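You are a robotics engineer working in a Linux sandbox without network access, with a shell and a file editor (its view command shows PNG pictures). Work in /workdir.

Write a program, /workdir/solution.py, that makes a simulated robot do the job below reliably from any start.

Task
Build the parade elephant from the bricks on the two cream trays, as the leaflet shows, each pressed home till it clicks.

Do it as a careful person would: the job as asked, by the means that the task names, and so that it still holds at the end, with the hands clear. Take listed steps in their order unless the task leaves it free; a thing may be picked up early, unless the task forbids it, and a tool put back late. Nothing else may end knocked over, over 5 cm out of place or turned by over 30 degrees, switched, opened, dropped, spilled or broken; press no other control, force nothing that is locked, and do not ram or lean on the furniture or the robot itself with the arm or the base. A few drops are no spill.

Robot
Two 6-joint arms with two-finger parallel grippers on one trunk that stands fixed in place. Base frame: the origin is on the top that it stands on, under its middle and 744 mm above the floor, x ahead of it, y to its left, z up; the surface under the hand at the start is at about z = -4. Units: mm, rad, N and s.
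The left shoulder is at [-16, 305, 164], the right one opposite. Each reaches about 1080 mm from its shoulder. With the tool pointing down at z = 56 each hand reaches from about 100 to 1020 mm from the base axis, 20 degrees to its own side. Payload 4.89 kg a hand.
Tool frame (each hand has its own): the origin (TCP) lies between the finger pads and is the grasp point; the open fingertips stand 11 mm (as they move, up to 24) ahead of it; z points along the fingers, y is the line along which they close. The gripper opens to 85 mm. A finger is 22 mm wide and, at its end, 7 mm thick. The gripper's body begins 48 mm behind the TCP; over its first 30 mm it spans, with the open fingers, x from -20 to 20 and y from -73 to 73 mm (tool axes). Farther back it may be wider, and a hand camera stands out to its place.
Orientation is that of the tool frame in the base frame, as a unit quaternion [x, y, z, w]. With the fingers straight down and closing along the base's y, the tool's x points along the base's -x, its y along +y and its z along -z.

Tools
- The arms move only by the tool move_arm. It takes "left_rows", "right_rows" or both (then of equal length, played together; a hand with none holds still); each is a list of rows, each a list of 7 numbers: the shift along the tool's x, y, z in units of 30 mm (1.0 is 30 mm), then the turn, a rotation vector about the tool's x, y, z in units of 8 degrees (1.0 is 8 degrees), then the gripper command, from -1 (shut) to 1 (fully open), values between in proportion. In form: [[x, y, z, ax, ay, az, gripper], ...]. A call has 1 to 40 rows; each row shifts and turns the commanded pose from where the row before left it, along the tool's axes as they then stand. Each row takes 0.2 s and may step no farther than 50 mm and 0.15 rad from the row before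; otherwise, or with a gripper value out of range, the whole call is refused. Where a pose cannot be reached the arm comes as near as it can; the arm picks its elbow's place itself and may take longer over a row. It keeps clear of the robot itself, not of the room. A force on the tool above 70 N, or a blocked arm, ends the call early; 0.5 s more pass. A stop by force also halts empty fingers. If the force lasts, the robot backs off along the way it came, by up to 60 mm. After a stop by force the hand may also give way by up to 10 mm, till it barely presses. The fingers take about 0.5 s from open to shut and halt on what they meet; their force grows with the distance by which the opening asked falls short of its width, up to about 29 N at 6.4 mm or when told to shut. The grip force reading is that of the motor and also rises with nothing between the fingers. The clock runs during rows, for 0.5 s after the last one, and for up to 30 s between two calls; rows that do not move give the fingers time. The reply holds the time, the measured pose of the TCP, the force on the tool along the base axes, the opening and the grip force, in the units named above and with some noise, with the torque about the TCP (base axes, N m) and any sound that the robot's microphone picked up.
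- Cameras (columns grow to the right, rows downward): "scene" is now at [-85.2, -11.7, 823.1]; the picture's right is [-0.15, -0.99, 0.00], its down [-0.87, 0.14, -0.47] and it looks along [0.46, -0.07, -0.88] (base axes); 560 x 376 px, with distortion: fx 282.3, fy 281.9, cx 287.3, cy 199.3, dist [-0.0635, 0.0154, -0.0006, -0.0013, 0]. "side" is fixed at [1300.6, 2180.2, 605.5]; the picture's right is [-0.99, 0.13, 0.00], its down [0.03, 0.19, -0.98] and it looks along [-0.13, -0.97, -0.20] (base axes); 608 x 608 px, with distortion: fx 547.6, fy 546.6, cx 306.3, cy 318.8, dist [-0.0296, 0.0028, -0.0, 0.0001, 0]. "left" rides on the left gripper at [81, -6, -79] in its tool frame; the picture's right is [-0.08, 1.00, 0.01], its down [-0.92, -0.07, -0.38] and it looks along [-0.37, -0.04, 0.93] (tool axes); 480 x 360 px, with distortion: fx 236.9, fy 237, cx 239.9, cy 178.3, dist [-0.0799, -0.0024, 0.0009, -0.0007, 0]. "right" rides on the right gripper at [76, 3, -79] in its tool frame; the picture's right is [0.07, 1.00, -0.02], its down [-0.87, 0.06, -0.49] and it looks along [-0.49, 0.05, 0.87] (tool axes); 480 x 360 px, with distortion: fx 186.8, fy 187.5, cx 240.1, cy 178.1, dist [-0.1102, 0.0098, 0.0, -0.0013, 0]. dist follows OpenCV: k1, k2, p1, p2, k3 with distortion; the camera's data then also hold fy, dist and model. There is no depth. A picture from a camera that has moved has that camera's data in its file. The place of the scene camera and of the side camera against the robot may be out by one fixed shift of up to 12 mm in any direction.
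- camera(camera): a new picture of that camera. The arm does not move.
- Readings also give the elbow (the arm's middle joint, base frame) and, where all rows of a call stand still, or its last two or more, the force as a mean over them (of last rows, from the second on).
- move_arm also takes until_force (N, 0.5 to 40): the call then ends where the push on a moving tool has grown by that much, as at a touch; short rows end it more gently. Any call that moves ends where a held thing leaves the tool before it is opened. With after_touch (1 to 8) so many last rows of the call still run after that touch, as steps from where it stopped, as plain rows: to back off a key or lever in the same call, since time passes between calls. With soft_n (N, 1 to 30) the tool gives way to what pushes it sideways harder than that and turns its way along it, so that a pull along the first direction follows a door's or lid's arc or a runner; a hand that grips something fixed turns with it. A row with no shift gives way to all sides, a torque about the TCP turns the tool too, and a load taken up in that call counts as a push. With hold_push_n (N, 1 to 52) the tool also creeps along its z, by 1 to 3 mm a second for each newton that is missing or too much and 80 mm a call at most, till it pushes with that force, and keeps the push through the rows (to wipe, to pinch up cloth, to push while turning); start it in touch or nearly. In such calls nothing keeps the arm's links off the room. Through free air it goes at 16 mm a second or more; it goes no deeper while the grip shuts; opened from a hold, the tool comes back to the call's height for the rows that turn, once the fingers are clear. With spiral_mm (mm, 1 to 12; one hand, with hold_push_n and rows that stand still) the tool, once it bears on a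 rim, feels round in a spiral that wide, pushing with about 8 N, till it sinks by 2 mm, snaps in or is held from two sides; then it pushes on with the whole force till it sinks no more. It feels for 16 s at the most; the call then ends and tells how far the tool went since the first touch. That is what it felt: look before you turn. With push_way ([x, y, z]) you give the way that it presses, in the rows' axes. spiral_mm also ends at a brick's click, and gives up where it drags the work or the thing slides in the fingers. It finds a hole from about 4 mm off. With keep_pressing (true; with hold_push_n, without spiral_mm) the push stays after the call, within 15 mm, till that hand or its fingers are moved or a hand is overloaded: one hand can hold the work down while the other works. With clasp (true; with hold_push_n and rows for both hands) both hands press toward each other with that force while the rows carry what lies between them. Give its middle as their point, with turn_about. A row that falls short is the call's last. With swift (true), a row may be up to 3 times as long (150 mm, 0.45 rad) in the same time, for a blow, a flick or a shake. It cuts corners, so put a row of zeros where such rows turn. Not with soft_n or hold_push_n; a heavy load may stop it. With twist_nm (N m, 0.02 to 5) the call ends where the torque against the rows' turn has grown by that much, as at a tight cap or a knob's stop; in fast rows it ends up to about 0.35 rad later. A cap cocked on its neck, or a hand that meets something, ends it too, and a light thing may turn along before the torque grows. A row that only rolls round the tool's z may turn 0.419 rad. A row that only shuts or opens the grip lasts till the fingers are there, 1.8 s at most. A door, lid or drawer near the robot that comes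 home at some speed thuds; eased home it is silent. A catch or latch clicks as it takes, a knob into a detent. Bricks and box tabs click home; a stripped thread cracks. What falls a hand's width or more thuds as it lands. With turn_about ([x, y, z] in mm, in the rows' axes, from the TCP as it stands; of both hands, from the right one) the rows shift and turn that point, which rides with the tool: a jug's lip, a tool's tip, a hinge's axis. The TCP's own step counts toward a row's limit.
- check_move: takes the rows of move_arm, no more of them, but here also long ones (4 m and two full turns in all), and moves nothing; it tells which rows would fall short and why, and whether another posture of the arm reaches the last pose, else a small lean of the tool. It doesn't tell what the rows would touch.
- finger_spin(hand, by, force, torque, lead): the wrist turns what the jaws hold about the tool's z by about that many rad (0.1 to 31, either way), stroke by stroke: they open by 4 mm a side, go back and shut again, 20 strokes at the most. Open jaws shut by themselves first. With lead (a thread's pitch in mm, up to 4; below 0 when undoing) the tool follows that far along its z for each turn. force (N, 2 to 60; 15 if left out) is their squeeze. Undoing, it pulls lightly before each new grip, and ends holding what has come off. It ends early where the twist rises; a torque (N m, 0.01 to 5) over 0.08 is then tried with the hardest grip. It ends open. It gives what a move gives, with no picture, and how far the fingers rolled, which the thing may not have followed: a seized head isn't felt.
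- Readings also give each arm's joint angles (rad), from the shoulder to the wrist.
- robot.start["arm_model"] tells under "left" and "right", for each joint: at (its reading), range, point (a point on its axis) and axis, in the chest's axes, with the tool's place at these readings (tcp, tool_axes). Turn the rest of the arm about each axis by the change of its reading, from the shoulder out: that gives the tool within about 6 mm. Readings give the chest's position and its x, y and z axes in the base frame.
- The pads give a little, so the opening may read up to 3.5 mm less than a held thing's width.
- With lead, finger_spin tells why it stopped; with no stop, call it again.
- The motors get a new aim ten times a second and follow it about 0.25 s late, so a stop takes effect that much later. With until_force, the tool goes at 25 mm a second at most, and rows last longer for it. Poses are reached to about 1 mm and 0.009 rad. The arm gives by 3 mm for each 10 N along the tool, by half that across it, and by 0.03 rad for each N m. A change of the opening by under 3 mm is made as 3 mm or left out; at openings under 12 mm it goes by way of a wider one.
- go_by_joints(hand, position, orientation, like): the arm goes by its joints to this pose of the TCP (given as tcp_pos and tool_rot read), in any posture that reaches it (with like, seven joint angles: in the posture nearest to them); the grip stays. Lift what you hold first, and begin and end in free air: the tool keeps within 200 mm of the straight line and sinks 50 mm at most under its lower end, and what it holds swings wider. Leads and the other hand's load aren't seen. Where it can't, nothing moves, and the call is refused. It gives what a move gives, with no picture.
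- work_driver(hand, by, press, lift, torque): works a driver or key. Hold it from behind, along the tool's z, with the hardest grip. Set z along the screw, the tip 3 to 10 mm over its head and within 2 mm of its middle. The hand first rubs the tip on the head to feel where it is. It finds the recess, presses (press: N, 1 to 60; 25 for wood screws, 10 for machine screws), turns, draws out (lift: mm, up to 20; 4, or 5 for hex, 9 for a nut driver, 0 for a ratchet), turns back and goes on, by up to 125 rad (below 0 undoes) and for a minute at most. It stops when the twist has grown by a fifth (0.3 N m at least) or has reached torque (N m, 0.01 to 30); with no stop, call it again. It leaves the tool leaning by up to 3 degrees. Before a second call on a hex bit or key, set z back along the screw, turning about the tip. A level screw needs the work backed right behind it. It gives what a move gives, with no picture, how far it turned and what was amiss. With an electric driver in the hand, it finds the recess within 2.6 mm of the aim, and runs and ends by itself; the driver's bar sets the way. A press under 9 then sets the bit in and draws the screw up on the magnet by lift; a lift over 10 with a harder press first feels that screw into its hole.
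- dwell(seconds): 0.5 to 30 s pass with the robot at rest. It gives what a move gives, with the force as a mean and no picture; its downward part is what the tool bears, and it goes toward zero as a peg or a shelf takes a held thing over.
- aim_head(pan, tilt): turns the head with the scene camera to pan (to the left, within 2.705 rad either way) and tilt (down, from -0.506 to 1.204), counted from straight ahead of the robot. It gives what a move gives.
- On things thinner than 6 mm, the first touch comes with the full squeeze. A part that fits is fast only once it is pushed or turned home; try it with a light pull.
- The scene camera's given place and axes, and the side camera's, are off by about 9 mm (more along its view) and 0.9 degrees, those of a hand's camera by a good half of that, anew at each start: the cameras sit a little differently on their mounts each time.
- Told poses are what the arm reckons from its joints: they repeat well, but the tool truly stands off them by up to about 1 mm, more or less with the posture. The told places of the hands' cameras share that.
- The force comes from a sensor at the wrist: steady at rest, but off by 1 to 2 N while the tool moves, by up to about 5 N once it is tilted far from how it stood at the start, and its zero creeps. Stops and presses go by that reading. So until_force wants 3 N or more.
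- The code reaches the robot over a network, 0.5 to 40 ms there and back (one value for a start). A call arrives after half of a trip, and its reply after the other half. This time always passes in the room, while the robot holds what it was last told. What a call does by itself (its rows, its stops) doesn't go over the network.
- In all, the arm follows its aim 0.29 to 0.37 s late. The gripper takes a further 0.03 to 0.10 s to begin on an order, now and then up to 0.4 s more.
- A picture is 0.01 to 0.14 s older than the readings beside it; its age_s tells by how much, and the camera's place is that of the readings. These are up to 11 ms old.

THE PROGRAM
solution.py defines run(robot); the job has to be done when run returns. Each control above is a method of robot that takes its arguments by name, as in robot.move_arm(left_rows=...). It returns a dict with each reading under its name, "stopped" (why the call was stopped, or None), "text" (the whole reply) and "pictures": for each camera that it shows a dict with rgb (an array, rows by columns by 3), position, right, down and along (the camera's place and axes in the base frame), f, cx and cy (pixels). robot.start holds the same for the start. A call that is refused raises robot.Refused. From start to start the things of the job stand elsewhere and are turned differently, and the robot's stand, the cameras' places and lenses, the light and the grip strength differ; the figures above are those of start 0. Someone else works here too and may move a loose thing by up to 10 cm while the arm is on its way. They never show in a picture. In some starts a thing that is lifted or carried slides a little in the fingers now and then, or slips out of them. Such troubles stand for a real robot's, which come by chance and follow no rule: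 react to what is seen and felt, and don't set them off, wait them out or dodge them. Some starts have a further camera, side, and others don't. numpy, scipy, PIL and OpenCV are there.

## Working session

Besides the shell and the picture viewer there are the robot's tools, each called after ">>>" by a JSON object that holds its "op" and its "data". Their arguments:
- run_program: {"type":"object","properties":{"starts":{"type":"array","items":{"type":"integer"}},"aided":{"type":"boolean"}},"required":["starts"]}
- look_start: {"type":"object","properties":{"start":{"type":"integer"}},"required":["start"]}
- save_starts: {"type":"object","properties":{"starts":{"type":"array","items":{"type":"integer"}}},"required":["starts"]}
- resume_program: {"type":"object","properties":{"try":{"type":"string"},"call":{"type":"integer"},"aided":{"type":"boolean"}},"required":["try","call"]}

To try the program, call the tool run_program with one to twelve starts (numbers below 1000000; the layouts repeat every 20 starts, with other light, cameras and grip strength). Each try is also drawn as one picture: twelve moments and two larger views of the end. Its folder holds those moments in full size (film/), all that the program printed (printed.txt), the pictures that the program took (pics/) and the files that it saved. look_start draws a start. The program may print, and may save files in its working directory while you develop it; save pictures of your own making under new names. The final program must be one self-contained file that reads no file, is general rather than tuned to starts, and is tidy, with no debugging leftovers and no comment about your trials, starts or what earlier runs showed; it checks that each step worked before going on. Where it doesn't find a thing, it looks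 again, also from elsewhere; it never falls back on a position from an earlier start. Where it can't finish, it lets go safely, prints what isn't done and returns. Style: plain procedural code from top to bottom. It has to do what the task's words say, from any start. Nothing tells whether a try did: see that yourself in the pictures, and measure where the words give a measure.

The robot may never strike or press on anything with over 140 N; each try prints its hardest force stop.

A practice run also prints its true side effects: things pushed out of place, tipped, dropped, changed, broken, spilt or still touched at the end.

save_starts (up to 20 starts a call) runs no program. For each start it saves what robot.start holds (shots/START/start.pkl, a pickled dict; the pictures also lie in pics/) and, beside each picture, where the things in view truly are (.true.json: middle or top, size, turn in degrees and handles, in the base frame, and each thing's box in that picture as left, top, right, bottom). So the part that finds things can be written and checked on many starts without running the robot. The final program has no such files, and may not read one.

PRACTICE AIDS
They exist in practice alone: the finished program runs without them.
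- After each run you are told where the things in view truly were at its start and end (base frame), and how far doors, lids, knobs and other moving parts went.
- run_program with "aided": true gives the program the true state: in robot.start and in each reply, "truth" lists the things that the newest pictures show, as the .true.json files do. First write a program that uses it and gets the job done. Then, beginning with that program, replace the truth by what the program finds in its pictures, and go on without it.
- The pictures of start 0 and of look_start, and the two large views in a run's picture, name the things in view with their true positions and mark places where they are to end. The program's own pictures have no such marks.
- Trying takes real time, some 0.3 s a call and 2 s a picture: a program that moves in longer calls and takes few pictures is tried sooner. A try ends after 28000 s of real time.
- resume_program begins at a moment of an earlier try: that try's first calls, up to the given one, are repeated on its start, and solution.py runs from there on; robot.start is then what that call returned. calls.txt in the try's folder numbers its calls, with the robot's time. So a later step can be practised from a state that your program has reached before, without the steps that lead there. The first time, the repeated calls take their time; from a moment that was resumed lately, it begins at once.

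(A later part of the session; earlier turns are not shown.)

```bash
cd /workdir/dev && cat p1_model.py
```

```text
"""Builds the leaflet's parade elephant on the green plate.

The hand cameras are calibrated on the plate.  Parts are found, and measured in the fingers,
by fitting drawings of their known shapes to the pictures.  Units: mm, degrees, N.
"""
import functools
import itertools

import cv2
import numpy as np
from scipy.optimize import least_squares
from scipy.spatial import ConvexHull
from scipy.spatial.transform import Rotation

# ---------------------------------------------------------------- the kit and the leaflet

PITCH, BRICK, THIN = 16.0, 19.2, 6.4
STUD_HEIGHT, STUD_RADIUS, HOLE_RADIUS = 4.5, 4.3, 3.1
SLOPE_LIP = 5.0
TRAY_FLOOR, TRAY_RIM = 4.0, 13.0

# kind: colour, studs along x, studs along y, height, whether it slopes down toward +x
KINDS = {
    'base': ('green', 10, 6, 6.0, False),
    'grey 2x2': ('grey', 2, 2, BRICK, False),
    'grey 2x4': ('grey', 4, 2, BRICK, False),
    'grey 2x6': ('grey', 6, 2, BRICK, False),
    'grey slope': ('grey', 2, 2, BRICK, True),
    'pink slope': ('pink', 2, 2, BRICK, True),
    'red 2x4': ('red', 4, 2, BRICK, False),
    'yellow 2x2': ('yellow', 2, 2, BRICK, False),
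    'red plate': ('red', 2, 2, THIN, False),
    'orange plate': ('orange', 4, 2, THIN, False),
}

# leaflet step, kind, middle in studs from the plate's middle, layer, turn on the plate
LEAFLET = [
    (2, 'grey 2x2', -3, 0, 0, 0), (2, 'grey 2x2', 1, 0, 0, 0), (2, 'grey 2x2', 4, 0, 0, 0),
    (3, 'grey 2x2', -3, 0, 1, 0), (3, 'grey 2x2', 1, 0, 1, 0), (3, 'grey 2x2', 4, 0, 1, 0),
    (4, 'grey 2x2', 4, 0, 2, 0), (4, 'grey 2x6', -1, 0, 2, 0),
    (5, 'red 2x4', -1, 0, 3, 90),
    (6, 'grey 2x4', 3, 0, 3, 0), (6, 'grey slope', -3, 0, 3, 180),
    (7, 'pink slope', 2, -1, 4, -90), (7, 'pink slope', 2, 1, 4, 90),
    (8, 'yellow 2x2', -1, 0, 4, 0), (8, 'grey slope', 4, 0, 4, 0),
    (9, 'orange plate', -1, 0, 5, 90), (9, 'red plate', 2, 0, 5, 0),
]

# ---------------------------------------------------------------- geometry


def frame(position=(0, 0, 0), turn=(0, 0, 0)):
    """4x4 pose from a position and a rotation vector."""
    pose = np.eye(4)
    pose[:3, :3] = cv2.Rodrigues(np.radians(np.array(turn, float)))[0]
    pose[:3, 3] = position
    return pose


def turn_of(pose):
    return Rotation.from_matrix(pose[:3, :3]).as_rotvec(degrees=True)


def yaw_of(pose):
    return np.degrees(np.arctan2(pose[1, 0], pose[0, 0]))


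def wrap(angle, period=360.0):
    return (angle + period / 2) % period - period / 2


def apply(pose, points):
    return np.asarray(points, float) @ pose[:3, :3].T + pose[:3, 3]


inv, norm = np.linalg.inv, np.linalg.norm


def box(xs, ys, zs):
    return np.array(list(itertools.product(xs, ys, zs)), float)


def planes_of(corners):
    return np.unique(ConvexHull(corners).equations.round(6) + 0.0, axis=0)


@functools.cache
def shape(kind):
    """Corners, face planes and stud feet of a part; its origin is the middle of its underside."""
    _, nx, ny, height, sloped = KINDS[kind]
    a, b = nx * PITCH / 2 - 0.1, ny * PITCH / 2 - 0.1
    corners = box((-a, a), (-b, b), (0, height))
    studs = box((np.arange(nx) - (nx - 1) / 2) * PITCH, (np.arange(ny) - (ny - 1) / 2) * PITCH, [height])
    if sloped:
        corners = np.vstack([box([-a], (-b, b), (0, height)), box([0], (-b, b), [height]),
                             box([a], (-b, b), (0, SLOPE_LIP))])
        studs = studs[studs[:, 0] < 0]
    return corners, planes_of(corners), studs


def with_studs(kind):
    """Corners of the hull round a part and its studs."""
    corners, _, studs = shape(kind)
    low, high = studs[0] - STUD_RADIUS, studs[-1] + STUD_RADIUS
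    return np.vstack([corners, box((low[0], high[0]), (low[1], high[1]), [studs[0, 2] + STUD_HEIGHT])])


def middle_of(kind, pose):
    return apply(pose, shape(kind)[0].mean(0))


def symmetry(kind):
    """The least turn about the vertical that leaves the part the same."""
    _, nx, ny, _, sloped = KINDS[kind]
    return 360 if sloped else 90 if nx == ny else 180


@functools.cache
def resting_poses(kind):
    """The poses in which a part can lie still on a floor, with its middle over the origin."""
    corners, poses = with_studs(kind), []
    for plane in planes_of(corners):
        pose = frame(turn=Rotation.align_vectors([(0, 0, -1)], [plane[:3]])[0].as_rotvec(degrees=True))
        pose[:3, 3] = (*-middle_of(kind, pose)[:2], -plane[3])
        foot = apply(pose, corners)[apply(pose, corners)[:, 2] < 0.01, :2]
        if ConvexHull(foot).equations[:, 2].max() < -3.5 and (symmetry(kind) == 360 or plane[:2].min() >= 0):
            poses.append(pose)
    return poses


CAMERA_BOX, WRIST_BOX = box((30, 105), (-25, 25), (-115, -65)), box((-60, 60), (-60, 60), (-300, -130))


def tip_ahead(opening):
    """How far the fingertips stand ahead of the TCP."""
    return np.sqrt(57.1 ** 2 - (opening / 2 - 4.9) ** 2) - 32.9


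def gripper_solids(opening):
    """Corners of the convex pieces of the gripper, in the tool frame."""
    y, tip = opening / 2, tip_ahead(opening)
    finger = np.vstack([box((-11, 11), (y, y + 7.5), [tip]), box((-11, 11), (y, y + 15), (tip - 20, tip - 38))])
    links = np.vstack([box((-19.5, 19.5), (y + 1, y + 31), [tip - 38]), box((-20, 20), (4, 73), [-78])])
    body = np.vstack([box((-20, 20), (-40, 40), [-48]), box((-40, 40), (-45, 45), [-80])])
    return [finger, finger * (1, -1, 1), links, links * (1, -1, 1), body]


def cast(planes, origin, rays):
    """Distance along each ray to a convex solid (inf where it misses), and the face met."""
    slope = rays @ planes[:, :3].T.astype(np.float32)
    slope[slope == 0] = 1e-9
    reach = -(planes[:, :3] @ origin + planes[:, 3]).astype(np.float32) / slope
    entries = np.where(slope < 0, reach, -np.inf)
    near, far = entries.max(-1), np.where(slope > 0, reach, np.inf).min(-1)
    return np.where((near < far) & (near > 0), near, np.inf), entries.argmax(-1)


# ---------------------------------------------------------------- drawing parts and fitting them to pictures

SHADES, FINE, FIELD = 14, 3, 1.55
FLAT, LEVEL, FREE = (50, 50, 0, 0, 0, 50), (50, 50, 50, 1, 1, 50), (50, 50, 50, 50, 50, 50)


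def project(view, points):
    p = apply(inv(view['pose']), points)
    depth = np.maximum(p[..., 2], 0.2 * np.hypot(p[..., 0], p[..., 1]) + 1e-6)
    x, y = p[..., 0] / depth, p[..., 1] / depth
    fx, fy, cx, cy, k1, k2, p1, p2, k3 = view['lens']
    r2 = np.minimum(x * x + y * y, FIELD ** 2)
    radial = 1 + r2 * (k1 + r2 * (k2 + r2 * k3))
    return np.stack([fx * (x * radial + 2 * p1 * x * y + p2 * (r2 + 2 * x * x)) + cx,
                     fy * (y * radial + 2 * p2 * x * y + p1 * (r2 + 2 * y * y)) + cy], -1)


@functools.cache
def pixel_rays(lens, rows, columns):
    fx, fy, cx, cy = lens[:4]
    grid = np.dstack(np.meshgrid(np.arange(columns), np.arange(rows))).astype(float).reshape(-1, 1, 2)
    flat = cv2.undistortPointsIter(grid, np.array([[fx, 0, cx], [0, fy, cy], [0, 0, 1]]), np.array(lens[4:]),
                                   None, None, (cv2.TERM_CRITERIA_COUNT, 40, 0))
    return np.dstack([flat.reshape(rows, columns, 2), np.ones((rows, columns))]).astype(np.float32)


def grow(mask, pixels):
    disc = cv2.getStructuringElement(cv2.MORPH_ELLIPSE, (2 * pixels + 1, 2 * pixels + 1))
    return cv2.dilate(mask.astype(np.uint8), disc) > 0


def smooth(image, sigma):
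    return cv2.GaussianBlur(image.astype(np.float32), (0, 0), sigma).reshape(image.shape)


def make_view(picture, tool, opening, correction, blur):
    """A hand camera's picture with its corrected pose and the pixels that the gripper leaves free."""
    told = frame(picture['position'])
    told[:3, :3] = Rotation.from_matrix(np.array([picture[k] for k in ('right', 'down', 'along')]).T).as_matrix()
    lens = (picture['f'], picture.get('fy', picture['f']), picture['cx'], picture['cy'], *picture.get('dist', [0] * 5))
    rgb = np.asarray(picture['rgb'], np.float32)
    rays = pixel_rays(lens, *rgb.shape[:2])
    mount = inv(tool) @ told @ correction
    coarse = rays[::2, ::2] @ mount[:3, :3].T.astype(np.float32)
    hidden = np.any([np.isfinite(cast(planes_of(solid), mount[:3, 3], coarse)[0])
                     for solid in gripper_solids(opening)], 0)
    hidden = cv2.resize(hidden.astype(np.uint8), rgb.shape[1::-1], interpolation=cv2.INTER_NEAREST)
    free = ~grow(hidden, 3) & (norm(rays[..., :2], axis=-1) < FIELD)
    return {'rgb': rgb, 'rays': rays, 'lens': lens, 'told': told, 'pose': told @ correction,
            'tool': tool, 'free': free, 'blur': blur}


def window(view, parts, margin):
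    """The rows and columns of the picture that hold these parts, or None."""
    pixels = np.vstack([project(view, apply(pose, shape(kind)[0] + (0, 0, lift)))
                        for kind, pose in parts for lift in (0, STUD_HEIGHT)])
    low = np.maximum(np.floor(pixels.min(0)) - margin, 0).astype(int)
    high = np.minimum(np.ceil(pixels.max(0)) + margin + 1, view['rgb'].shape[1::-1]).astype(int)
    return (slice(low[1], high[1]), slice(low[0], high[0])) if (high - low).min() > 2 else None


def cast_part(kind, origin, rays):
    """Distance and shade number (face, stud ring, hole, stud wall) for rays given in the part's frame."""
    _, planes, studs = shape(kind)
    depth, shade = cast(planes, origin, rays)
    foot = studs[0, 2]
    rise = np.where(np.abs(rays[..., 2]) < 1e-4, -1e-4, rays[..., 2])
    to_top, to_foot = (foot + STUD_HEIGHT - origin[2]) / rise, (foot - origin[2]) / rise
    flat = rays[..., :2]
    middle = origin[:2] + flat * ((to_top + to_foot) / 2)[..., None]
    stud = np.clip(np.round((middle - studs[0, :2]) / PITCH) * PITCH + studs[0, :2], studs[0, :2], studs[-1, :2])
    start = origin[:2] - stud
    a, b = (flat ** 2).sum(-1) + 1e-9, (flat * start).sum(-1)
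    square = b * b - a * ((start ** 2).sum(-1) - STUD_RADIUS ** 2)
    root = np.sqrt(np.maximum(square, 0))
    near = np.maximum((-b - root) / a, np.minimum(to_top, to_foot))
    met = (square > 0) & (near < np.minimum((-b + root) / a, np.maximum(to_top, to_foot))) & (near < depth) & (near > 0)
    entry = start[met] + flat[met] * near[met, None]
    floor = norm(start[met] + flat[met] * to_foot[met, None], axis=-1) < HOLE_RADIUS
    top = np.where(norm(entry, axis=-1) > HOLE_RADIUS, 7, 8 + floor)
    shade[met] = np.where(near[met] == to_top[met], top, 10 + (entry[:, 0] > 0) + 2 * (entry[:, 1] > 0))
    depth[met] = near[met]
    return depth, shade


def draw(view, parts, area, fine=FINE):
    """Label picture (0 is background) and depth of the parts in an area, with fine x fine samples a pixel."""
    rays = cv2.resize(view['rays'][area], None, fx=fine, fy=fine, interpolation=cv2.INTER_LINEAR)
    labels, depth = np.zeros(rays.shape[:2], int), np.full(rays.shape[:2], np.inf, np.float32)
    for number, (kind, pose) in enumerate(parts):
        own = window(view, [(kind, pose)], 5 if kind == 'base' else 2)
        if own is None:
            continue
        own = tuple(slice(max(o.start - w.start, 0) * fine, max(o.stop - w.start, 0) * fine) for o, w in zip(own, area))
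        if labels[own].size:
            camera = (inv(pose) @ view['pose']).astype(np.float32)
            distance, shade = cast_part(kind, camera[:3, 3], rays[own] @ camera[:3, :3].T)
            front = distance < depth[own]
            depth[own][front] = distance[front]
            labels[own][front] = 1 + number * SHADES + shade[front]
    return labels, depth


def paint(view, parts, area):
    """The parts drawn in the shades that suit the picture best: drawing, cover and depth."""
    labels, depth = draw(view, parts, area)
    seen, free = view['rgb'][area], view['free'][area]
    rows, columns = free.shape
    present = np.bincount(labels.ravel()) > 0
    present[0] = True
    count = present.sum()
    pixel = np.arange(rows * columns).reshape(rows, columns).repeat(FINE, 0).repeat(FINE, 1)
    share = np.bincount((pixel * count + (np.cumsum(present) - 1)[labels]).ravel(), minlength=rows * columns * count)
    share = smooth(share.reshape(rows, columns, count), view['blur']) / FINE ** 2
    cover = 1 - share[..., 0]
    outside = ((cover < 0.02) & free)[..., None]
    behind = ((smooth(seen * outside, 1.5) + 1e-3 * smooth(seen * outside, 5))
              / (smooth(outside, 1.5) + 1e-3 * smooth(outside, 5) + 1e-12))
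    drawing = behind * share[..., :1]
    used = free & (cover > 0.02)
    basis, wanted = share[used][:, 1:].astype(float), (seen - drawing)[used]
    if used.any():
        mean = wanted.sum(0) / basis.sum()
        shades = np.linalg.solve(basis.T @ basis + 0.3 * np.eye(count - 1), basis.T @ wanted + 0.3 * mean)
        drawing = drawing + share[..., 1:] @ shades.astype(np.float32)
    depth = cv2.erode(np.minimum(depth[FINE // 2::FINE, FINE // 2::FINE], 1e4), np.ones((5, 5), np.uint8))
    return drawing, cover, depth


def nearby(values, mask):
    """The local mean of values that are given for the pixels of a mask."""
    image = np.zeros(mask.shape, np.float32)
    image[mask] = values
    return smooth(image, 2.0)[mask] / smooth(mask, 2.0)[mask]


def mismatch(view, parts, pivot):
    """Normal equations for a small move of the parts (shift and turn in the pivot's axes), and how alike they look."""
    area = window(view, parts, 7)
    if area is None:
        return np.zeros((6, 6)), np.zeros(6), 0.0
    drawing, cover, depth = paint(view, parts, area)
    used = view['free'][area] & (depth < 1e4)
    if used.sum() < 30:
        return np.zeros((6, 6)), np.zeros(6), 0.0
    points = apply(inv(pivot) @ view['pose'], view['rays'][area][used] * depth[used, None])
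    pixels = project(view, apply(pivot, points))
    by_row, by_column = np.gradient(drawing, axis=(0, 1))
    stack = np.zeros(drawing.shape + (8,), np.float32)
    for axis, step in enumerate(np.eye(6) * 0.01):
        flow = (project(view, apply(pivot @ frame(step[:3], step[3:]), points)) - pixels) / 0.01
        stack[used, :, axis] = -by_column[used] * flow[:, :1] - by_row[used] * flow[:, 1:]
    stack[used, :, 6], stack[used, :, 7] = view['rgb'][area][used], drawing[used]
    stack = stack.reshape(*used.shape, 24)
    detail = (stack[used] - smooth(stack, 2.0)[used] / smooth(used, 2.0)[used, None]).reshape(-1, 3, 8)
    detail -= 0.5 * detail.mean(1, keepdims=True)
    change, seen, drawn = detail[..., :6], detail[..., 6], detail[..., 7]
    error, contrast = (nearby((values ** 2).sum(1), used) for values in (seen - drawn, seen))
    weighted = (change / (error + np.median(error) / 2 + 1)[:, None, None]).reshape(-1, 6).astype(float)
    even = 1 / (contrast + np.median(contrast) / 2 + 1e-3)[:, None]
    likeness = (even * seen * drawn).sum() / np.sqrt((even * seen ** 2).sum() * (even * drawn ** 2).sum() + 1e-6)
    return weighted.T @ change.reshape(-1, 6), weighted.T @ (seen - drawn).ravel(), likeness


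def shrunk(view, factor):
    """The view at a lower resolution."""
    if factor == 1:
        return view
    rgb, rays, free = (cv2.resize(view[key].astype(np.float32), None, fx=1 / factor, fy=1 / factor, interpolation=cv2.INTER_AREA)
                       for key in ('rgb', 'rays', 'free'))
    fx, fy, cx, cy, *distortion = view['lens']
    lens = (fx / factor, fy / factor, (cx + 0.5) / factor - 0.5, (cy + 0.5) / factor - 0.5, *distortion)
    return dict(view, rgb=smooth(rgb, 0.7), rays=rays, free=free > 0.9, lens=lens, blur=0.8)


def without(view, parts):
    """The view less the pixels that these parts cover."""
    area, free = window(view, parts, 6) if parts else None, view['free'].copy()
    if area:
        free[area] &= ~grow(draw(view, parts, area, 1)[0] > 0, 2)
    return dict(view, free=free)


def share_in_view(view, parts):
    """The share of the parts' studs that lie in the free part of the picture."""
    pixels = np.vstack([project(view, apply(pose, shape(kind)[2])) for kind, pose in parts])
    return cv2.remap(view['free'].astype(np.uint8), pixels[None].astype(np.float32), None, cv2.INTER_NEAREST).mean()


def placed(pose, parts):
    return [(kind, pose @ place) for kind, place in parts]


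def alone(kind):
    return [(kind, np.eye(4))]


def fit(views, parts, pose, leeway=FLAT, scales=(1,), rounds=8):
    """Moves a rigid group of parts, given in the frame pose, till it matches the views, from coarse to fine.

    leeway says how far each shift and turn may be expected to go.  Gives the pose and the likeness (1 at best).
    """
    stiffness = np.diag(1 / np.maximum(leeway, 1e-4) ** 2)
    moved = np.zeros(6)
    for scale in scales:
        scaled = [shrunk(view, scale) for view in views]
        for _ in range(rounds):
            normals, pulls, likenesses = zip(*[mismatch(view, placed(pose, parts), pose) for view in scaled])
            step = np.linalg.solve(sum(normals) + stiffness, sum(pulls) - stiffness @ moved)
            step /= max(1.0, np.abs(step).max() / (3 * scale))
            pose, moved = pose @ frame(step[:3], step[3:]), moved + step
            if np.abs(step).max() < 0.04 * scale ** 2:
                break
    weights = [min(1.0, share_in_view(view, placed(pose, parts)) / 0.4) for view in views]
    return pose, np.dot(weights, likenesses) / max(1.0, sum(weights))
```

```bash
cd /workdir/dev && cat p2_find.py p3_move.py
```

```text
# ---------------------------------------------------------------- finding things on a map seen from above

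CELL = 2.0
GRID = np.dstack(np.meshgrid(np.arange(-60, 700, CELL), np.arange(-700, 700, CELL), indexing='ij'))


def top_view(views, level):
    """The views blended into a map at this height, in log colours, and where the map is known."""
    points = np.dstack([GRID, np.full(GRID.shape[:2], level)])
    total, weights = 0.0, 1e-12
    for view in views:
        pixels = project(view, points).astype(np.float32)
        nearness = (300 / norm(points - view['pose'][:3, 3], axis=-1)) ** 6
        weight = cv2.remap(view['free'].astype(np.float32), pixels, None, cv2.INTER_NEAREST) * nearness
        total = total + cv2.remap(view['rgb'], pixels, None, cv2.INTER_LINEAR) * weight[..., None]
        weights = weights + weight
    return np.log(total / weights[..., None] + 5).astype(np.float32), weights > 1e-3


def best_rectangles(evidence, length, width, count, odds=0.0):
    """Where the map shows filled rectangles of this size best, as (score, middle, yaw); odds add to the score."""
    reach = np.ceil(np.hypot(length, width) / 2 / CELL) + 8
    x, y = np.mgrid[-reach:reach + 1, -reach:reach + 1] * CELL
    best, yaws = np.full(evidence.shape, -np.inf), np.zeros(evidence.shape)
    for yaw in range(0, 90 if length == width else 180, 5):
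        c, s = np.cos(np.radians(yaw)), np.sin(np.radians(yaw))
        outside = np.maximum(np.abs(c * x + s * y) - length / 2, np.abs(c * y - s * x) - width / 2)
        pattern = np.clip(0.7 - outside / 2, -0.8, 1) * (outside < 10)
        score = cv2.filter2D(evidence.astype(np.float32), -1, pattern / pattern[pattern > 0].sum())
        yaws[score > best] = yaw
        best = np.maximum(best, score)
    found, best = [], best + odds
    for _ in range(count):
        cell = np.unravel_index(best.argmax(), best.shape)
        found.append((best[cell], GRID[cell], yaws[cell]))
        best[norm(GRID - GRID[cell], axis=-1) < 26] = -np.inf
    return found


def find_tray(colours, known, side):
    """Pose and width of the tray on this side of the robot: four bright lines round a square."""
    light = colours.mean(-1)
    ridge = np.clip(light - smooth(light, 2), -0.08, 0.08) * ~grow(~known, 6) * (side * GRID[..., 1] > -100)
    best = {'score': -np.inf}
    for yaw in np.arange(-45, 45, 0.7):
        pose = frame((320, side * 280, 0), (0, 0, yaw))
        cells = apply(pose, np.dstack([*np.mgrid[-190:190, -190:190] * CELL, np.zeros((380, 380))]))
        turned = cv2.remap(ridge, ((cells[..., 1::-1] - GRID[0, 0, ::-1]) / CELL).astype(np.float32), None, cv2.INTER_LINEAR)
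        lines = cv2.blur(turned, (111, 1)), cv2.blur(turned, (1, 111))
        for width in range(128, 150):
            sides = np.array([np.roll(lines[axis], shift, axis) for axis in (0, 1) for shift in (width // 2, -width // 2)])
            score = sides.min(0) + sides.mean(0)
            if score.max() > best['score']:
                middle = cells[np.unravel_index(score.argmax(), score.shape)]
                middle = frame(middle, (0, 0, yaw)) @ frame(np.array([1, 1, 0]) * (width % 2) * CELL / 2)
                best = {'score': score.max(), 'pose': middle, 'width': width * CELL}
    return best


def find_plate(views, parts, level, leeway=FLAT):
    """Pose and likeness of the green plate with these parts on it, wherever it is."""
    colours, known = top_view(views, level + 6)
    red, green, blue = np.moveaxis(smooth(colours, 1), -1, 0)
    evidence = np.where(known, (green > red + 0.25) & (green > blue + 0.15), 0.1)
    _, spot, yaw = best_rectangles(evidence, 10 * PITCH, 6 * PITCH, 1)[0]
    fits = [fit(views, parts, frame((*spot, level), (0, 0, yaw + flip)), leeway, (4, 2, 1)) for flip in (0, 180)[:len(parts)]]
    return max(fits, key=lambda result: result[1])


def tray_depth(tray, points):
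    """How far points lie inside the tray's rim."""
    local = (np.asarray(points)[..., :2] - tray['pose'][:2, 3]) @ tray['pose'][:2, :2]
    return tray['width'] / 2 - np.abs(local).max(-1)


def floor_at(scene, spot):
    """The height of what a loose part would lie on at this spot."""
    levels = [0.0] + [TRAY_FLOOR for tray in scene['trays'].values() if tray_depth(tray, spot) > 0]
    for kind, place in scene['built']:
        if (np.abs(apply(inv(scene['plate'] @ place), (*spot, 0))) < shape(kind)[0].max(0))[:2].all():
            levels.append(place[2, 3] + KINDS[kind][3] + STUD_HEIGHT)
    return scene['table'] + max(levels)


def colour_evidence(colours, cream):
    """For each brick colour, how surely (0 to 1) each place has it; cream is the tray's colour in this light."""
    change = smooth(colours, 0.6) - cream
    red, blue, light = change[..., 0] - change[..., 1], change[..., 2] - change[..., 1], change.mean(-1)
    hue = (1 - np.exp(blue)) / np.maximum(np.exp(red) - np.exp(blue), 0.01)
    margins = {
        'grey': [blue - red - 0.3 * light - 0.2, 0.13 - red, red + 0.35, light + 1.7],
        'pink': [red - 0.15, blue - 0.1, blue - 0.4 * red, light + 0.7],
        'red': [red - 0.5, 0.15 - hue, 0.4 * red - blue],
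        'orange': [red - 0.35, hue - 0.12, 0.5 - hue],
        'yellow': [-blue - 0.6, hue - 0.43, red - 0.1],
    }
    return {colour: np.clip(0.5 + np.min(margin, 0) / 0.12, 0, 1) for colour, margin in margins.items()}


def look_alikes(kind):
    return [other for other in KINDS if KINDS[other][:3] == KINDS[kind][:3]]


def identify(views, kinds, pose):
    """Which of these kinds stands near this pose, and how."""
    best = {'kind': kinds[0], 'pose': pose, 'likeness': 0.0}
    for number, shift in enumerate([(0, 0), (0, 0), (3, 3), (-3, -3), (3, -3), (-3, 3)]):
        start = best['pose'] @ frame((*shift, 0))
        for kind in kinds:
            for turn in range(0, 360, 90 if symmetry(kind) == 360 else 360):
                found, likeness = fit(views, alone(kind), start @ frame(turn=(0, 0, turn)), FLAT, (1,) if number else (2, 1))
                if likeness > best['likeness']:
                    best = {'kind': kind, 'pose': found, 'likeness': likeness}
        if number and best['likeness'] > 0.72:
            break
    return best


def identify_fallen(views, kinds, spot):
    """Which of these kinds lies at this spot of the floor, on whatever face and however it leans."""
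    tries = []
    for kind in kinds:
        for rest, yaw in itertools.product(resting_poses(kind), range(0, 360, 30)):
            pose, likeness = fit(views, [(kind, rest)], frame(spot, (0, 0, yaw)), FLAT, (4, 2), 6)
            tries.append((likeness, kind, pose @ rest))
    found = []
    for _, kind, pose in sorted(tries, key=lambda entry: -entry[0])[:12]:
        pose = fit(views, alone(kind), pose, FREE, (2, 2, 1))[0]
        likeness = np.mean([fit([view], alone(kind), pose, [0.2] * 6)[1] for view in views])
        found.append({'kind': kind, 'pose': pose, 'likeness': likeness})
    return max(found, key=lambda part: part['likeness'])


def cells_near(points, margin):
    """The map cells within a margin of the points' outline."""
    edges = ConvexHull(np.asarray(points)[:, :2]).equations
    return (GRID @ edges[:, :2].T + edges[:, 2]).max(-1) < margin


def corners_of(part):
    return apply(part['pose'], shape(part['kind'])[0])


def find_parts(scene, evidence, odds, wanted):
    """The likeliest places of the wanted parts, by colour and size; the large ones are sought first."""
    parts, left = [], np.ones(GRID.shape[:2])
    for kind in sorted({look_alikes(kind)[0] for kind in wanted}, key=lambda kind: (-KINDS[kind][1], kind)):
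        colour, nx, ny = KINDS[kind][:3]
        count = sum(other in look_alikes(kind) for other in wanted)
        for score, spot, yaw in best_rectangles(evidence[colour] * left, nx * PITCH + 2, ny * PITCH + 2, count, odds):
            if score > 0.1:
                parts.append({'kind': kind, 'pose': frame((*spot, floor_at(scene, spot)), (0, 0, yaw)), 'likeness': 0.0, 'tries': 0})
                left[cells_near(corners_of(parts[-1]), 4)] = 0
    return parts

# ---------------------------------------------------------------- moving an arm

DOWN = np.diag([-1.0, 1, -1, 1])
OPEN, ON_STUDS = 85.0, 12.5
ARM_FOOT, POST = 100.0, 52.0
MAST_FOOT = [box((-40, 40), (-40, 40), (0, 60)), box((-110, 80), (-25, 25), (95, 110))]


def hand_pose(position, yaw, tilt=0.0):
    """Fingers down; at yaw 0 the camera is on the robot's side; tilt leans the wrist away from the camera."""
    return frame(position, (0, 0, yaw)) @ frame(turn=(0, tilt, 0)) @ DOWN


def heading(tool):
    return np.degrees(np.arctan2(-tool[0, 1], tool[1, 1]))


def raised(pose, by):
    return frame((0, 0, by)) @ pose


def listen(arm, reply):
    """Counts the clicks of parts that go home, less the pops of those that spring loose again."""
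    sounds = str(reply.get('heard'))
    arm['clicks'] += sounds.count('click') - sounds.count('pop')


def note(arm, reply):
    name = arm['name']
    arm['tool'] = frame(reply[name + '_tcp_pos'], Rotation.from_quat(reply[name + '_tool_rot']).as_rotvec(degrees=True))
    arm['width'], arm['force'] = reply[name + '_grip_width'], np.array(reply[name + '_contact_force'])
    listen(arm, reply)


def make_arm(robot, name):
    shoulder = np.array(robot.start['arm_model'][name]['point'][0][:2])
    arm = {'robot': robot, 'name': name, 'base': shoulder, 'side': np.sign(shoulder[1]), 'clicks': 0,
           'correction': np.eye(4), 'blur': 0.8, 'opening': OPEN, 'load': None}
    note(arm, robot.start)
    arm['aim'] = arm['tool']
    return arm


def rows_through(arm, poses, step, angle):
    rows, start = [], arm['aim']
    for goal in poses:
        shift, turn = goal[:3, 3] - start[:3, 3], turn_of(inv(start) @ goal)
        count = max(1, int(np.ceil(max(norm(shift) / step, norm(turn) / angle))))
        for i in range(count):
            axes = (start @ frame(turn=turn * i / count))[:3, :3]
            rows.append(np.r_[axes.T @ shift / count / 30, turn / count / 8, arm['opening'] / 42.5 - 1].tolist())
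        start = goal
    return rows


def move(arm, poses, step=45.0, rest=2, **options):
    """Moves through the poses and rests for some rows.  Tells whether the call ran to its end."""
    start = arm['aim']
    rows = rows_through(arm, list(poses) + list(poses[-1:]) * rest, step, 8.0)
    for first in range(0, len(rows), 40):
        reply = arm['robot'].move_arm(**{arm['name'] + '_rows': rows[first:first + 40]}, **options)
        note(arm, reply)
        if reply['stopped']:
            arm['aim'] = arm['tool']
            if 'until_force' in options:
                way = (poses[-1] - start)[:3, 3] / norm((poses[-1] - start)[:3, 3])
                arm['aim'] = frame(way * (way @ (arm['tool'] - start)[:3, 3])) @ start
            return False
    arm['aim'] = poses[-1]
    return True


def set_grip(arm, opening):
    arm['opening'] = opening
    move(arm, [arm['aim']], rest=0)


def in_reach(arm, poses):
    try:
        text = arm['robot'].check_move(**{arm['name'] + '_rows': rows_through(arm, poses, 150.0, 45.0)})['text']
    except arm['robot'].Refused:
        return False
    return 'fall short' not in text


def wrist_angle(arm, tool):
    """The bearing of the arm, and how far the wrist is rolled from it, at a tool pose."""
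    x, y = apply(tool, (0, 0, -140))[:2] - arm['base']
    bearing = np.degrees(np.arctan2(y, x) + arm['side'] * np.arcsin(min(1.0, 127 / np.hypot(x, y))))
    return bearing, wrap(heading(tool) - bearing)


def in_the_open(arm, pose):
    """The pose shifted to where the hand can turn clear of the robot."""
    spot = np.array([max(pose[0, 3], 240), pose[1, 3]]) - arm['base']
    spot = arm['base'] + spot * max(1.0, 330 / norm(spot))
    return frame((*(spot - pose[:2, 3]), 0)) @ pose


def across(arm, start, goal):
    """Poses from start to goal that roll the wrist the way its range allows."""
    yaws = [sum(wrist_angle(arm, pose)) for pose in (start, goal)]
    leans = [frame(turn=(0, 0, -yaw)) @ frame(turn=turn_of(pose)) for yaw, pose in zip(yaws, (start, goal))]
    shares = np.linspace(0, 1, int(abs(yaws[1] - yaws[0]) / 40) + 2)[1:]
    return [frame(start[:3, 3] * (1 - t) + goal[:3, 3] * t, (0, 0, yaws[0] * (1 - t) + yaws[1] * t))
            @ leans[0] @ frame(turn=turn_of(inv(leans[0]) @ leans[1]) * t) for t in shares]


def route(arm, goal, height, then=()):
    """A way up to a safe height, across and down to the goal, or None if it or what follows is out of reach."""
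    if min(arm['aim'][0, 3], goal[0, 3]) < MAST_FOOT[1][:, 0].max() + 60:
        height = max(height, MAST_FOOT[1][:, 2].max() + 50)
    up, over = (raised(pose, max(0.0, height - pose[2, 3])) for pose in (arm['aim'], goal))
    out, back = in_the_open(arm, up), in_the_open(arm, over)
    for way in ([up, *across(arm, up, over), goal], [up, out, *across(arm, out, back), over, goal]):
        if in_reach(arm, way + list(then)):
            return way
    return None


def follow(arm, way, step=45.0):
    """A move through free air.  Tells whether the hand arrived."""
    if way is None:
        return False
    move(arm, way, min(step, 25) if arm['load'] else step)
    miss = inv(arm['aim']) @ arm['tool']
    share = 0.3 if norm(miss[:3, 3]) < 1.5 and norm(turn_of(miss)) < 0.8 else 1.0
    arm['aim'] = arm['aim'] @ frame(miss[:3, 3] * share, turn_of(miss) * share)
    miss = inv(way[-1]) @ arm['tool']
    return norm(miss[:3, 3]) < 5 and norm(turn_of(miss)) < 2


def press(arm, depth, force, step=1.0):
    """Goes down till the push has grown by this force.  Tells whether it did."""
    return not move(arm, [raised(arm['aim'], -depth)], max(step, depth / 39), 0, until_force=force)


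def look(arm):
    reply = arm['robot'].camera(camera=arm['name'])
    listen(arm, reply)
    return make_view(reply['pictures'][arm['name']], arm['tool'], min(arm['width'], OPEN), arm['correction'], arm['blur'])
```

```bash
cd /workdir/dev && sed -n 1,330p p4_job.py
```

```text
# ---------------------------------------------------------------- getting to know the table

# TCP x, y (toward the arm's side), yaw, tilt
SURVEY = [(380, 80, 0, 15), (200, 170, -20, 30), (250, 300, 0, 30), (380, 370, 0, 15), (440, 240, 0, 5)]
# yaw from the arm's bearing, height, tilt, how far the TCP stands beyond the plate's middle
CALIBRATION = [(0, 180, 0, 30), (-120, 100, 0, 45), (-40, 70, 15, 55), (40, 150, 0, 40), (120, 90, 0, 45)]
ALIKE = 0.62


def safe_height(scene):
    """A height of the TCP at which the fingers and what they hold pass over everything."""
    return scene['table'] + 70 + max(place[2, 3] for _, place in scene['built'])


def go(scene, arm, goal):
    return follow(arm, route(arm, goal, safe_height(scene)))


def park(arm):
    spot = hand_pose((400, arm['side'] * 500, 320), 0)
    if norm(arm['aim'] - spot) > 10 and not follow(arm, route(arm, spot, 320)):
        arm['robot'].go_by_joints(hand=arm['name'], position=spot[:3, 3].tolist(), orientation=[0, 1, 0, 0])
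        arm['aim'] = spot
        follow(arm, [spot])


def take_turn(scene, arm):
    """Clears the other arm away; heights are from now on those that this arm has felt."""
    for other in scene['arms']:
        if other is not arm:
            park(other)
    scene['table'] = arm.get('table', scene['table'])


def survey_pose(arm, number):
    """The poses that overlook an arm's side; each further round of them stands a little elsewhere."""
    x, y, yaw, tilt = SURVEY[number % len(SURVEY)]
    shift = (0, 35, -35)[number // len(SURVEY) % 3]
    return hand_pose((x + abs(shift) / 2, arm['side'] * y + shift, 240), arm['side'] * yaw + shift / 3, tilt)


def seek_plate(scene, arm, leeway=FLAT):
    """Finds the plate from above, trying one outlook after the other."""
    for number in (0, 5, 10, 1, 4, 6):
        if go(scene, arm, survey_pose(arm, number)):
            pose, likeness = find_plate([beside_held(arm, look(arm))], scene['built'], scene['table'], leeway)
            say('seek plate', six(pose), likeness)
            if likeness > ALIKE:
                scene['plate'] = frame((*pose[:2, 3], scene['table']), (0, 0, yaw_of(pose)))
                return
    raise RuntimeError('the base plate is not to be seen')


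def solve_mount(sightings, level=None):
    """The camera's correction and the plate's pose that explain all sightings, and the error left in pixels."""
    studs = shape('base')[2][::7]
    first = sightings[0][1]

    def errors(x):
        terms = [x[:3] / 30, x[3:6] / 3, [0 if level is None else 10 * (x[8] - level)]]
        for view, seen in sightings:
            plate = frame(x[6:9], (0, 0, x[9] + 180 * round((yaw_of(seen) - yaw_of(first)) / 180)))
            corrected = dict(view, pose=view['told'] @ frame(x[:3], x[3:6]))
            terms.append((project(corrected, apply(plate, studs)) - project(view, apply(seen, studs))).ravel())
        return np.concatenate(terms)

    result = least_squares(errors, np.r_[np.zeros(6), first[:3, 3], yaw_of(first)])
    x = result.x
    return frame(x[:3], x[3:6]), frame(x[6:9], (0, 0, x[9])), np.sqrt(np.mean(result.fun ** 2))


def calibrate(scene, arm):
    """Learns how the hand's camera sits and blurs from views of the plate, and the table's height by touch."""
    take_turn(scene, arm)
    for _ in range(4):
        arm['opening'] = OPEN
        seek_plate(scene, arm, LEVEL)
        middle = scene['plate'][:3, 3]
        bearing = wrist_angle(arm, hand_pose(middle, 0))[0]
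        sightings = []
        for yaw, height, tilt, beyond in CALIBRATION:
            spot = apply(frame(middle, (0, 0, bearing + yaw)), (beyond, 0, height))
            if go(scene, arm, hand_pose(spot, bearing + yaw, tilt)):
                view = look(arm)
                pose = find_plate([view], scene['built'], scene['table'], LEVEL)[0]
                arm['blur'] = view['blur'] = max((0.5, 0.65, 0.8, 1.0, 1.2), key=lambda blur: mismatch(
                    dict(view, blur=blur), [('base', pose)], pose)[2])
                pose, likeness = fit([view], scene['built'], pose, FREE)
                if likeness > ALIKE:
                    sightings.append((view, pose))
        if len(sightings) < 3:
            continue
        _, plate, error = solve_mount(sightings)
        say('calib', len(sightings), error, six(plate))
        arm['opening'] = 32
        if error > 0.6 or not go(scene, arm, hand_pose(plate[:3, 3] + (0, 0, 48), bearing + wrap(yaw_of(plate) + 45 - bearing, 90))):
            continue
        touched = press(arm, 22, 4, 1.5)
        level = arm['tool'][2, 3] - tip_ahead(arm['width']) - KINDS['base'][3] - STUD_HEIGHT
        follow(arm, [raised(arm['aim'], 50)])
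        if touched and abs(level - plate[2, 3]) < 7:
            arm['correction'], scene['plate'], _ = solve_mount(sightings, level)
            arm['table'] = scene['table'] = level
            say('calibrated', six(arm['correction']), level, arm['blur'])
            return
    raise RuntimeError(f"the {arm['name']} camera could not be calibrated")


def odds_of_parts(scene):
    """A map of how much less likely than on a tray a part is at each spot."""
    trays = scene['trays'].values()
    corners = [apply(tray['pose'], box((-0.5, 0.5), (-0.5, 0.5), [0]) * tray['width']) for tray in trays]
    table = cells_near(np.vstack(corners + [box([30], (-300, 300), [0])]), 20 + 20 * min(scene['surveys'], 4))
    table &= norm(GRID, axis=-1) > POST
    for arm in scene['arms']:
        table &= np.abs(GRID - arm['base']).max(-1) > ARM_FOOT
    odds = np.where(np.max([tray_depth(tray, GRID) for tray in trays], 0) > 0, 0.0, np.where(table, -0.25, -np.inf))
    for spot in scene['false spots']:
        odds -= 0.2 * (norm(GRID - spot, axis=-1) < 20)
    return odds


def survey(scene):
    """Maps the trays and the parts that are not yet built in."""
    evidence = {}
    for arm in reversed(scene['arms']):
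        take_turn(scene, arm)
        arm['opening'] = OPEN
        first = scene['surveys'] * len(SURVEY)
        views = [look(arm) for number in range(first, first + len(SURVEY)) if go(scene, arm, survey_pose(arm, number))]
        if not views:
            raise RuntimeError(f"the {arm['name']} arm cannot overlook its tray")
        pose, likeness = find_plate(views[:1], scene['built'], scene['table'])
        if likeness > ALIKE:
            scene['plate'] = pose
        views = [without(view, placed(scene['plate'], scene['built'][1:])) for view in views]
        colours, known = top_view(views, scene['table'] + TRAY_RIM)
        tray = scene['trays'][arm['name']] = find_tray(colours, known, arm['side'])
        arm['cream'] = np.median(colours[known & (tray_depth(tray, GRID) > 10)], 0)
        evidence[arm['name']] = {colour: sure * known for colour, sure in colour_evidence(colours, arm['cream']).items()}
    on_left = GRID[..., 1] > scene['plate'][1, 3]
    evidence = {colour: np.where(on_left, evidence['left'][colour], sure) for colour, sure in evidence['right'].items()}
    parts = find_parts(scene, evidence, odds_of_parts(scene), [entry[1] for entry in LEAFLET[len(scene['built']) - 1:]])
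    for part, known in itertools.product(parts, scene['loose']):
        if known['likeness'] and known['kind'] in look_alikes(part['kind']) and norm((known['pose'] - part['pose'])[:2, 3]) < 7:
            part.update(known, likeness=known['likeness'] * (scene['surveys'] % 3 > 0))
    scene['loose'] = parts
    scene['surveys'] += 1
    say('SURVEY', [(p['kind'], p['pose'][:2, 3].round().tolist()) for p in scene['loose']])


def stands_apart(scene, found, part):
    """Whether what was found for a part is not just a piece of another one."""
    others = [(other['kind'], other['pose']) for other in scene['loose'] if other['likeness'] and other is not part]
    middle = middle_of(found['kind'], found['pose'])
    return all((shape(kind)[1] @ (*apply(inv(pose), middle), 1)).max() > 0
               for kind, pose in others + placed(scene['plate'], scene['built']))


def inspect(scene, arm, part):
    """Looks at a part and its neighbours from close by; if need be, from two sides.  Tells whether it is there."""
    spot = middle_of(part['kind'], part['pose'])[:2]
    arm['opening'] = OPEN
    outward = np.degrees(np.arctan2(*(spot - arm['base'])[::-1]))
    views = []
    for yaw, beyond, height, tilt in [(0, 35, 85, 0), (outward, 55, 80, 15), (outward, 80, 95, 30), (outward, 100, 110, 40),
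                                      (70, 20, 85, 0), (-70, 20, 85, 0), (outward + 40, 50, 95, 30), (outward - 40, 50, 95, 30)]:
        over = hand_pose(apply(frame((*spot, scene['table']), (0, 0, yaw)), (beyond, 0, height)), yaw, tilt)
        if norm(over[:2, 3] - scene['plate'][:2, 3]) < 170:
            over[2, 3] = max(over[2, 3], safe_height(scene) - 10, floor_at(scene, spot) + 65)
        if len(views) == 2 or any(abs(wrap(heading(view['tool']) - yaw)) < 35 for view in views) or not go(scene, arm, over):
            continue
        views.append(look(arm))
        for other in scene['loose']:
            kind, pose = other['kind'], other['pose']
            near = norm(pose[:2, 3] - spot) < 80 and share_in_view(views[-1], [(kind, pose)]) == 1
            if other is part or (near and not other['likeness']):
                found = other
                if other is part and len(views) == 2:
                    found = identify_fallen(views, look_alikes(kind), (*spot, floor_at(scene, spot)))
                    say('FALLEN', found['kind'], middle_of(found['kind'], found['pose']), found['pose'][:3, 2], found['likeness'])
                    pose = found['pose']
                upright = frame((*pose[:2, 3], floor_at(scene, pose[:2, 3])), (0, 0, yaw_of(pose)))
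                if found is other or np.abs(corners_of(found) - corners_of(dict(found, pose=upright))).max() < 2.5:
                    found = identify(views[-1:], look_alikes(kind), upright)
                say('inspect' if other is part else '  beside', found['kind'], six(found['pose'])[[0, 1, 5]], found['likeness'])
                other.update(found if found['likeness'] > ALIKE and stands_apart(scene, found, other) else {'likeness': 0.0})
        tag('inspect', part=dict(part))
        if part['likeness'] > 0.7 and part['tries'] < 3:
            break
    return part['likeness'] > 0


# ---------------------------------------------------------------- taking parts

# how the hand may lean about the line along which it closes; to put a part down it may also lean across that line
TILTS = [0, 15, 30, 45, 55, -15, -25]
LEANS = [hand_pose((0, 0, 0), 0, tilt) for tilt in TILTS] + [frame(turn=(roll, 0, 0)) @ DOWN for roll in (48, -48)]
# the least cosine of a part's lean at which it counts as standing on its underside
UPRIGHT = 0.8
# where to seek a part that has slid in the fingers: along the tool's x and z, and turned about its y
SLIPS = [(0, 0, 0), (0, 4, 0), (0, -4, 0), (4, 0, 0), (-4, 0, 0), (0, 8, 0), (0, 3, 12), (0, 3, -12)]


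def along_edges(corners):
    """Points along the lines between all pairs of corners."""
    pairs = np.array(list(itertools.combinations(corners, 2)))
    return np.vstack([np.linspace(a, b, int(norm(b - a) / 2.5) + 2) for a, b in pairs])


def obstacles(scene, ignored=None):
    """Points on everything that stands on the table."""
    parts = [(part['kind'], part['pose']) for part in scene['loose'] if part is not ignored]
    points = [apply(pose, along_edges(with_studs(kind))) for kind, pose in parts + placed(scene['plate'], scene['built'])]
    points += [along_edges(solid) for solid in MAST_FOOT]
    for tray in scene['trays'].values():
        half = tray['width'] / 2
        side = box(np.arange(-half, half, 2), (half - 2, half + 2), scene['table'] + np.array([TRAY_FLOOR + 3, TRAY_RIM]))
        points += [apply(tray['pose'] @ frame(turn=(0, 0, turn)), side) for turn in range(0, 360, 90)]
    return np.vstack(points)


def room_round(solids, pose, points):
    """The least distance of the points from these solids, given by their planes in the frame pose."""
    spread = 1 + norm(pose[:2, 2])
    local = apply(inv(pose), points[norm(points[:, :2] - pose[:2, 3], axis=1) < (60 + points[:, 2]) * spread])
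    return min((local @ planes[:, :3].T + planes[:, 3]).max(1).min(initial=50) for planes in solids)


@functools.cache
def hand_planes(opening):
    return [planes_of(solid) for solid in gripper_solids(opening) + [CAMERA_BOX, WRIST_BOX]]


def leans_safely(arm, tool):
    """Whether the wrist stays off the arm's base, up from the table and away from what stands beyond the trays."""
    wrist, spot = apply(tool, (0, 0, -250))[:2], tool[:2, 3]
    return (norm(wrist - arm['base']) > max(240, norm(spot - arm['base']) - 110)
            and (np.abs(wrist) < np.maximum(np.abs(spot) + 70, (450, 480))).all())


def best_lean(held):
    """The lean of the hand that brings a held part nearest to upright, and the angle that is then left."""
    lean = max(LEANS, key=lambda lean: (lean @ held)[2, 2])
    return lean, np.degrees(np.arccos(min(1.0, (lean @ held)[2, 2])))


def as_it_lies(part):
    """A frame in the middle of the face that the part lies on, z upward, and the part's size along its axes."""
    turns = [frame(turn=turn) for turn in Rotation.create_group('O').as_rotvec(degrees=True)]
    turn = max(turns, key=lambda turn: (part['pose'] @ turn)[2, 2] + np.trace(turn) / 1000)
    corners = apply(inv(turn), with_studs(part['kind']))
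    low, high = corners.min(0), corners.max(0)
    return part['pose'] @ turn @ frame((*(low + high)[:2] / 2, low[2])), high - low


def grasps_of(scene, arm, part):
    """The ways to take a part with room for the fingers, the best first.  A direct one allows building it in at once."""
    kind, sloped, upright = part['kind'], KINDS[part['kind']][4], part['pose'][2, 2] > UPRIGHT
    pose, size = as_it_lies(part)
    floor = apply(part['pose'], with_studs(kind))[:, 2].min()
    points = obstacles(scene, part)
    points = points[norm(points[:, :2] - pose[:2, 3], axis=1) < 160 + 2 * points[:, 2]]
    grasps = []
    for turn in range(0, 360, 90):
        length, width = size[1::-1] if turn % 180 else size[:2]
        yaw = wrap(yaw_of(pose) + turn)
        if width > 70 or (abs(yaw) > 110 and pose[0, 3] > 280):
            continue
        by_lip = sloped and abs((inv(part['pose']) @ pose @ frame(turn=(0, 0, turn)))[1, 1]) < 0.5
        shifts = {0, -4, 4} | {sign * round(length / 2 - end) for sign in (1, -1) for end in (8, 16)}
        depths = (1.2,) if size[2] < 12 or (by_lip and upright) else (6.5, 10.5) if size[2] < 25 else (size[2] - 20, size[2] - 16)
        for shift, depth, gap, tilt in itertools.product(shifts, depths, (5, 2.5), TILTS):
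            lean = np.sin(np.radians(tilt))
            tool = (pose @ frame(turn=(0, 0, turn)) @ hand_pose((shift - 5 * lean, 0, depth + 11 * abs(lean)), 0, tilt)
                    @ frame((0, 0, -tip_ahead(width))))
            if not leans_safely(arm, tool) or apply(tool, np.vstack(gripper_solids(width + 2 * gap)))[:, 2].min() < floor + 1:
                continue
            room = room_round(hand_planes(width + 2 * gap), tool, points)
            held = inv(tool) @ part['pose'] @ frame(turn=(0, 0, turn * (symmetry(kind) == 90)))
            direct = upright and not tilt and abs(shift) <= 4 - 4 * sloped and (turn % 180 == 0 or symmetry(kind) == 90)
            cost = (8 * (not direct) + abs(shift) / 4 + (depth != depths[0]) + 2 * (gap < 5) + abs(tilt) / 10 + 6 * by_lip
                    + abs(yaw) / 180 + 2 * max(0, 3 - room) + best_lean(held)[1] / 2)
            if room > 0.8:
                grasps.append({'tool': tool, 'held': held, 'opening': width + 2 * gap, 'width': width, 'direct': direct, 'cost': cost})
                grasps[-1]['dbg'] = (turn, shift, depth, gap, tilt, round(room, 1))
    return sorted(grasps, key=lambda grasp: grasp['cost'])


def take(scene, arm, part):
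    """Takes the part in the best way that the arm reaches.  Gives that grasp, or None if there is none."""
    for grasp in grasps_of(scene, arm, part)[:150]:
        way = route(arm, raised(grasp['tool'], 25), safe_height(scene), [grasp['tool']])
        if way:
            break
    else:
        return None
    say('grasp', grasp['dbg'], grasp['direct'])
    arm['opening'] = grasp['opening']
    if follow(arm, way):
        spot = frame(part['pose'][:3, 3])
        seen, likeness = fit([look(arm)], [(part['kind'], inv(spot) @ part['pose'])], spot)
        tag('pre')
        say('  pre', six(inv(spot) @ seen), likeness)
        if likeness > 0.45 and norm((seen - spot)[:3, 3]) < 3 and not press(arm, 25, 5, 3):
            move(arm, [arm['aim']], rest=0)
            set_grip(arm, 0)
            x, _, z = apply(inv(arm['tool']) @ seen @ inv(spot), grasp['tool'][:3, 3])
            held = frame((x, 0, z)) @ grasp['held']
            arm['load'] = {'kind': part['kind'], 'width': grasp['width'], 'pose': held, 'gripped': held}
            say('  gripped', arm['width'], six(inv(grasp['tool']) @ arm['tool']))
            if not still_held(arm):
                set_grip(arm, grasp['opening'])
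        else:
            say('  NOT TAKEN', six(inv(grasp['tool']) @ arm['tool']))
    follow(arm, [raised(arm['aim'], 40)], 15)
    if still_held(arm):
        scene['loose'] = [other for other in scene['loose'] if other is not part]
    return grasp


def slide_free(scene, arm, part):
    """Slides a part away from what hems it in, with the fingertips on its studs."""
    kind, points = part['kind'], obstacles(scene, part)
    solid = [planes_of(with_studs(kind))]

    def room_along(shift):
        rooms = [room_round(solid, frame(shift * share) @ part['pose'], points) for share in (0.25, 0.5, 0.75, 1)]
```

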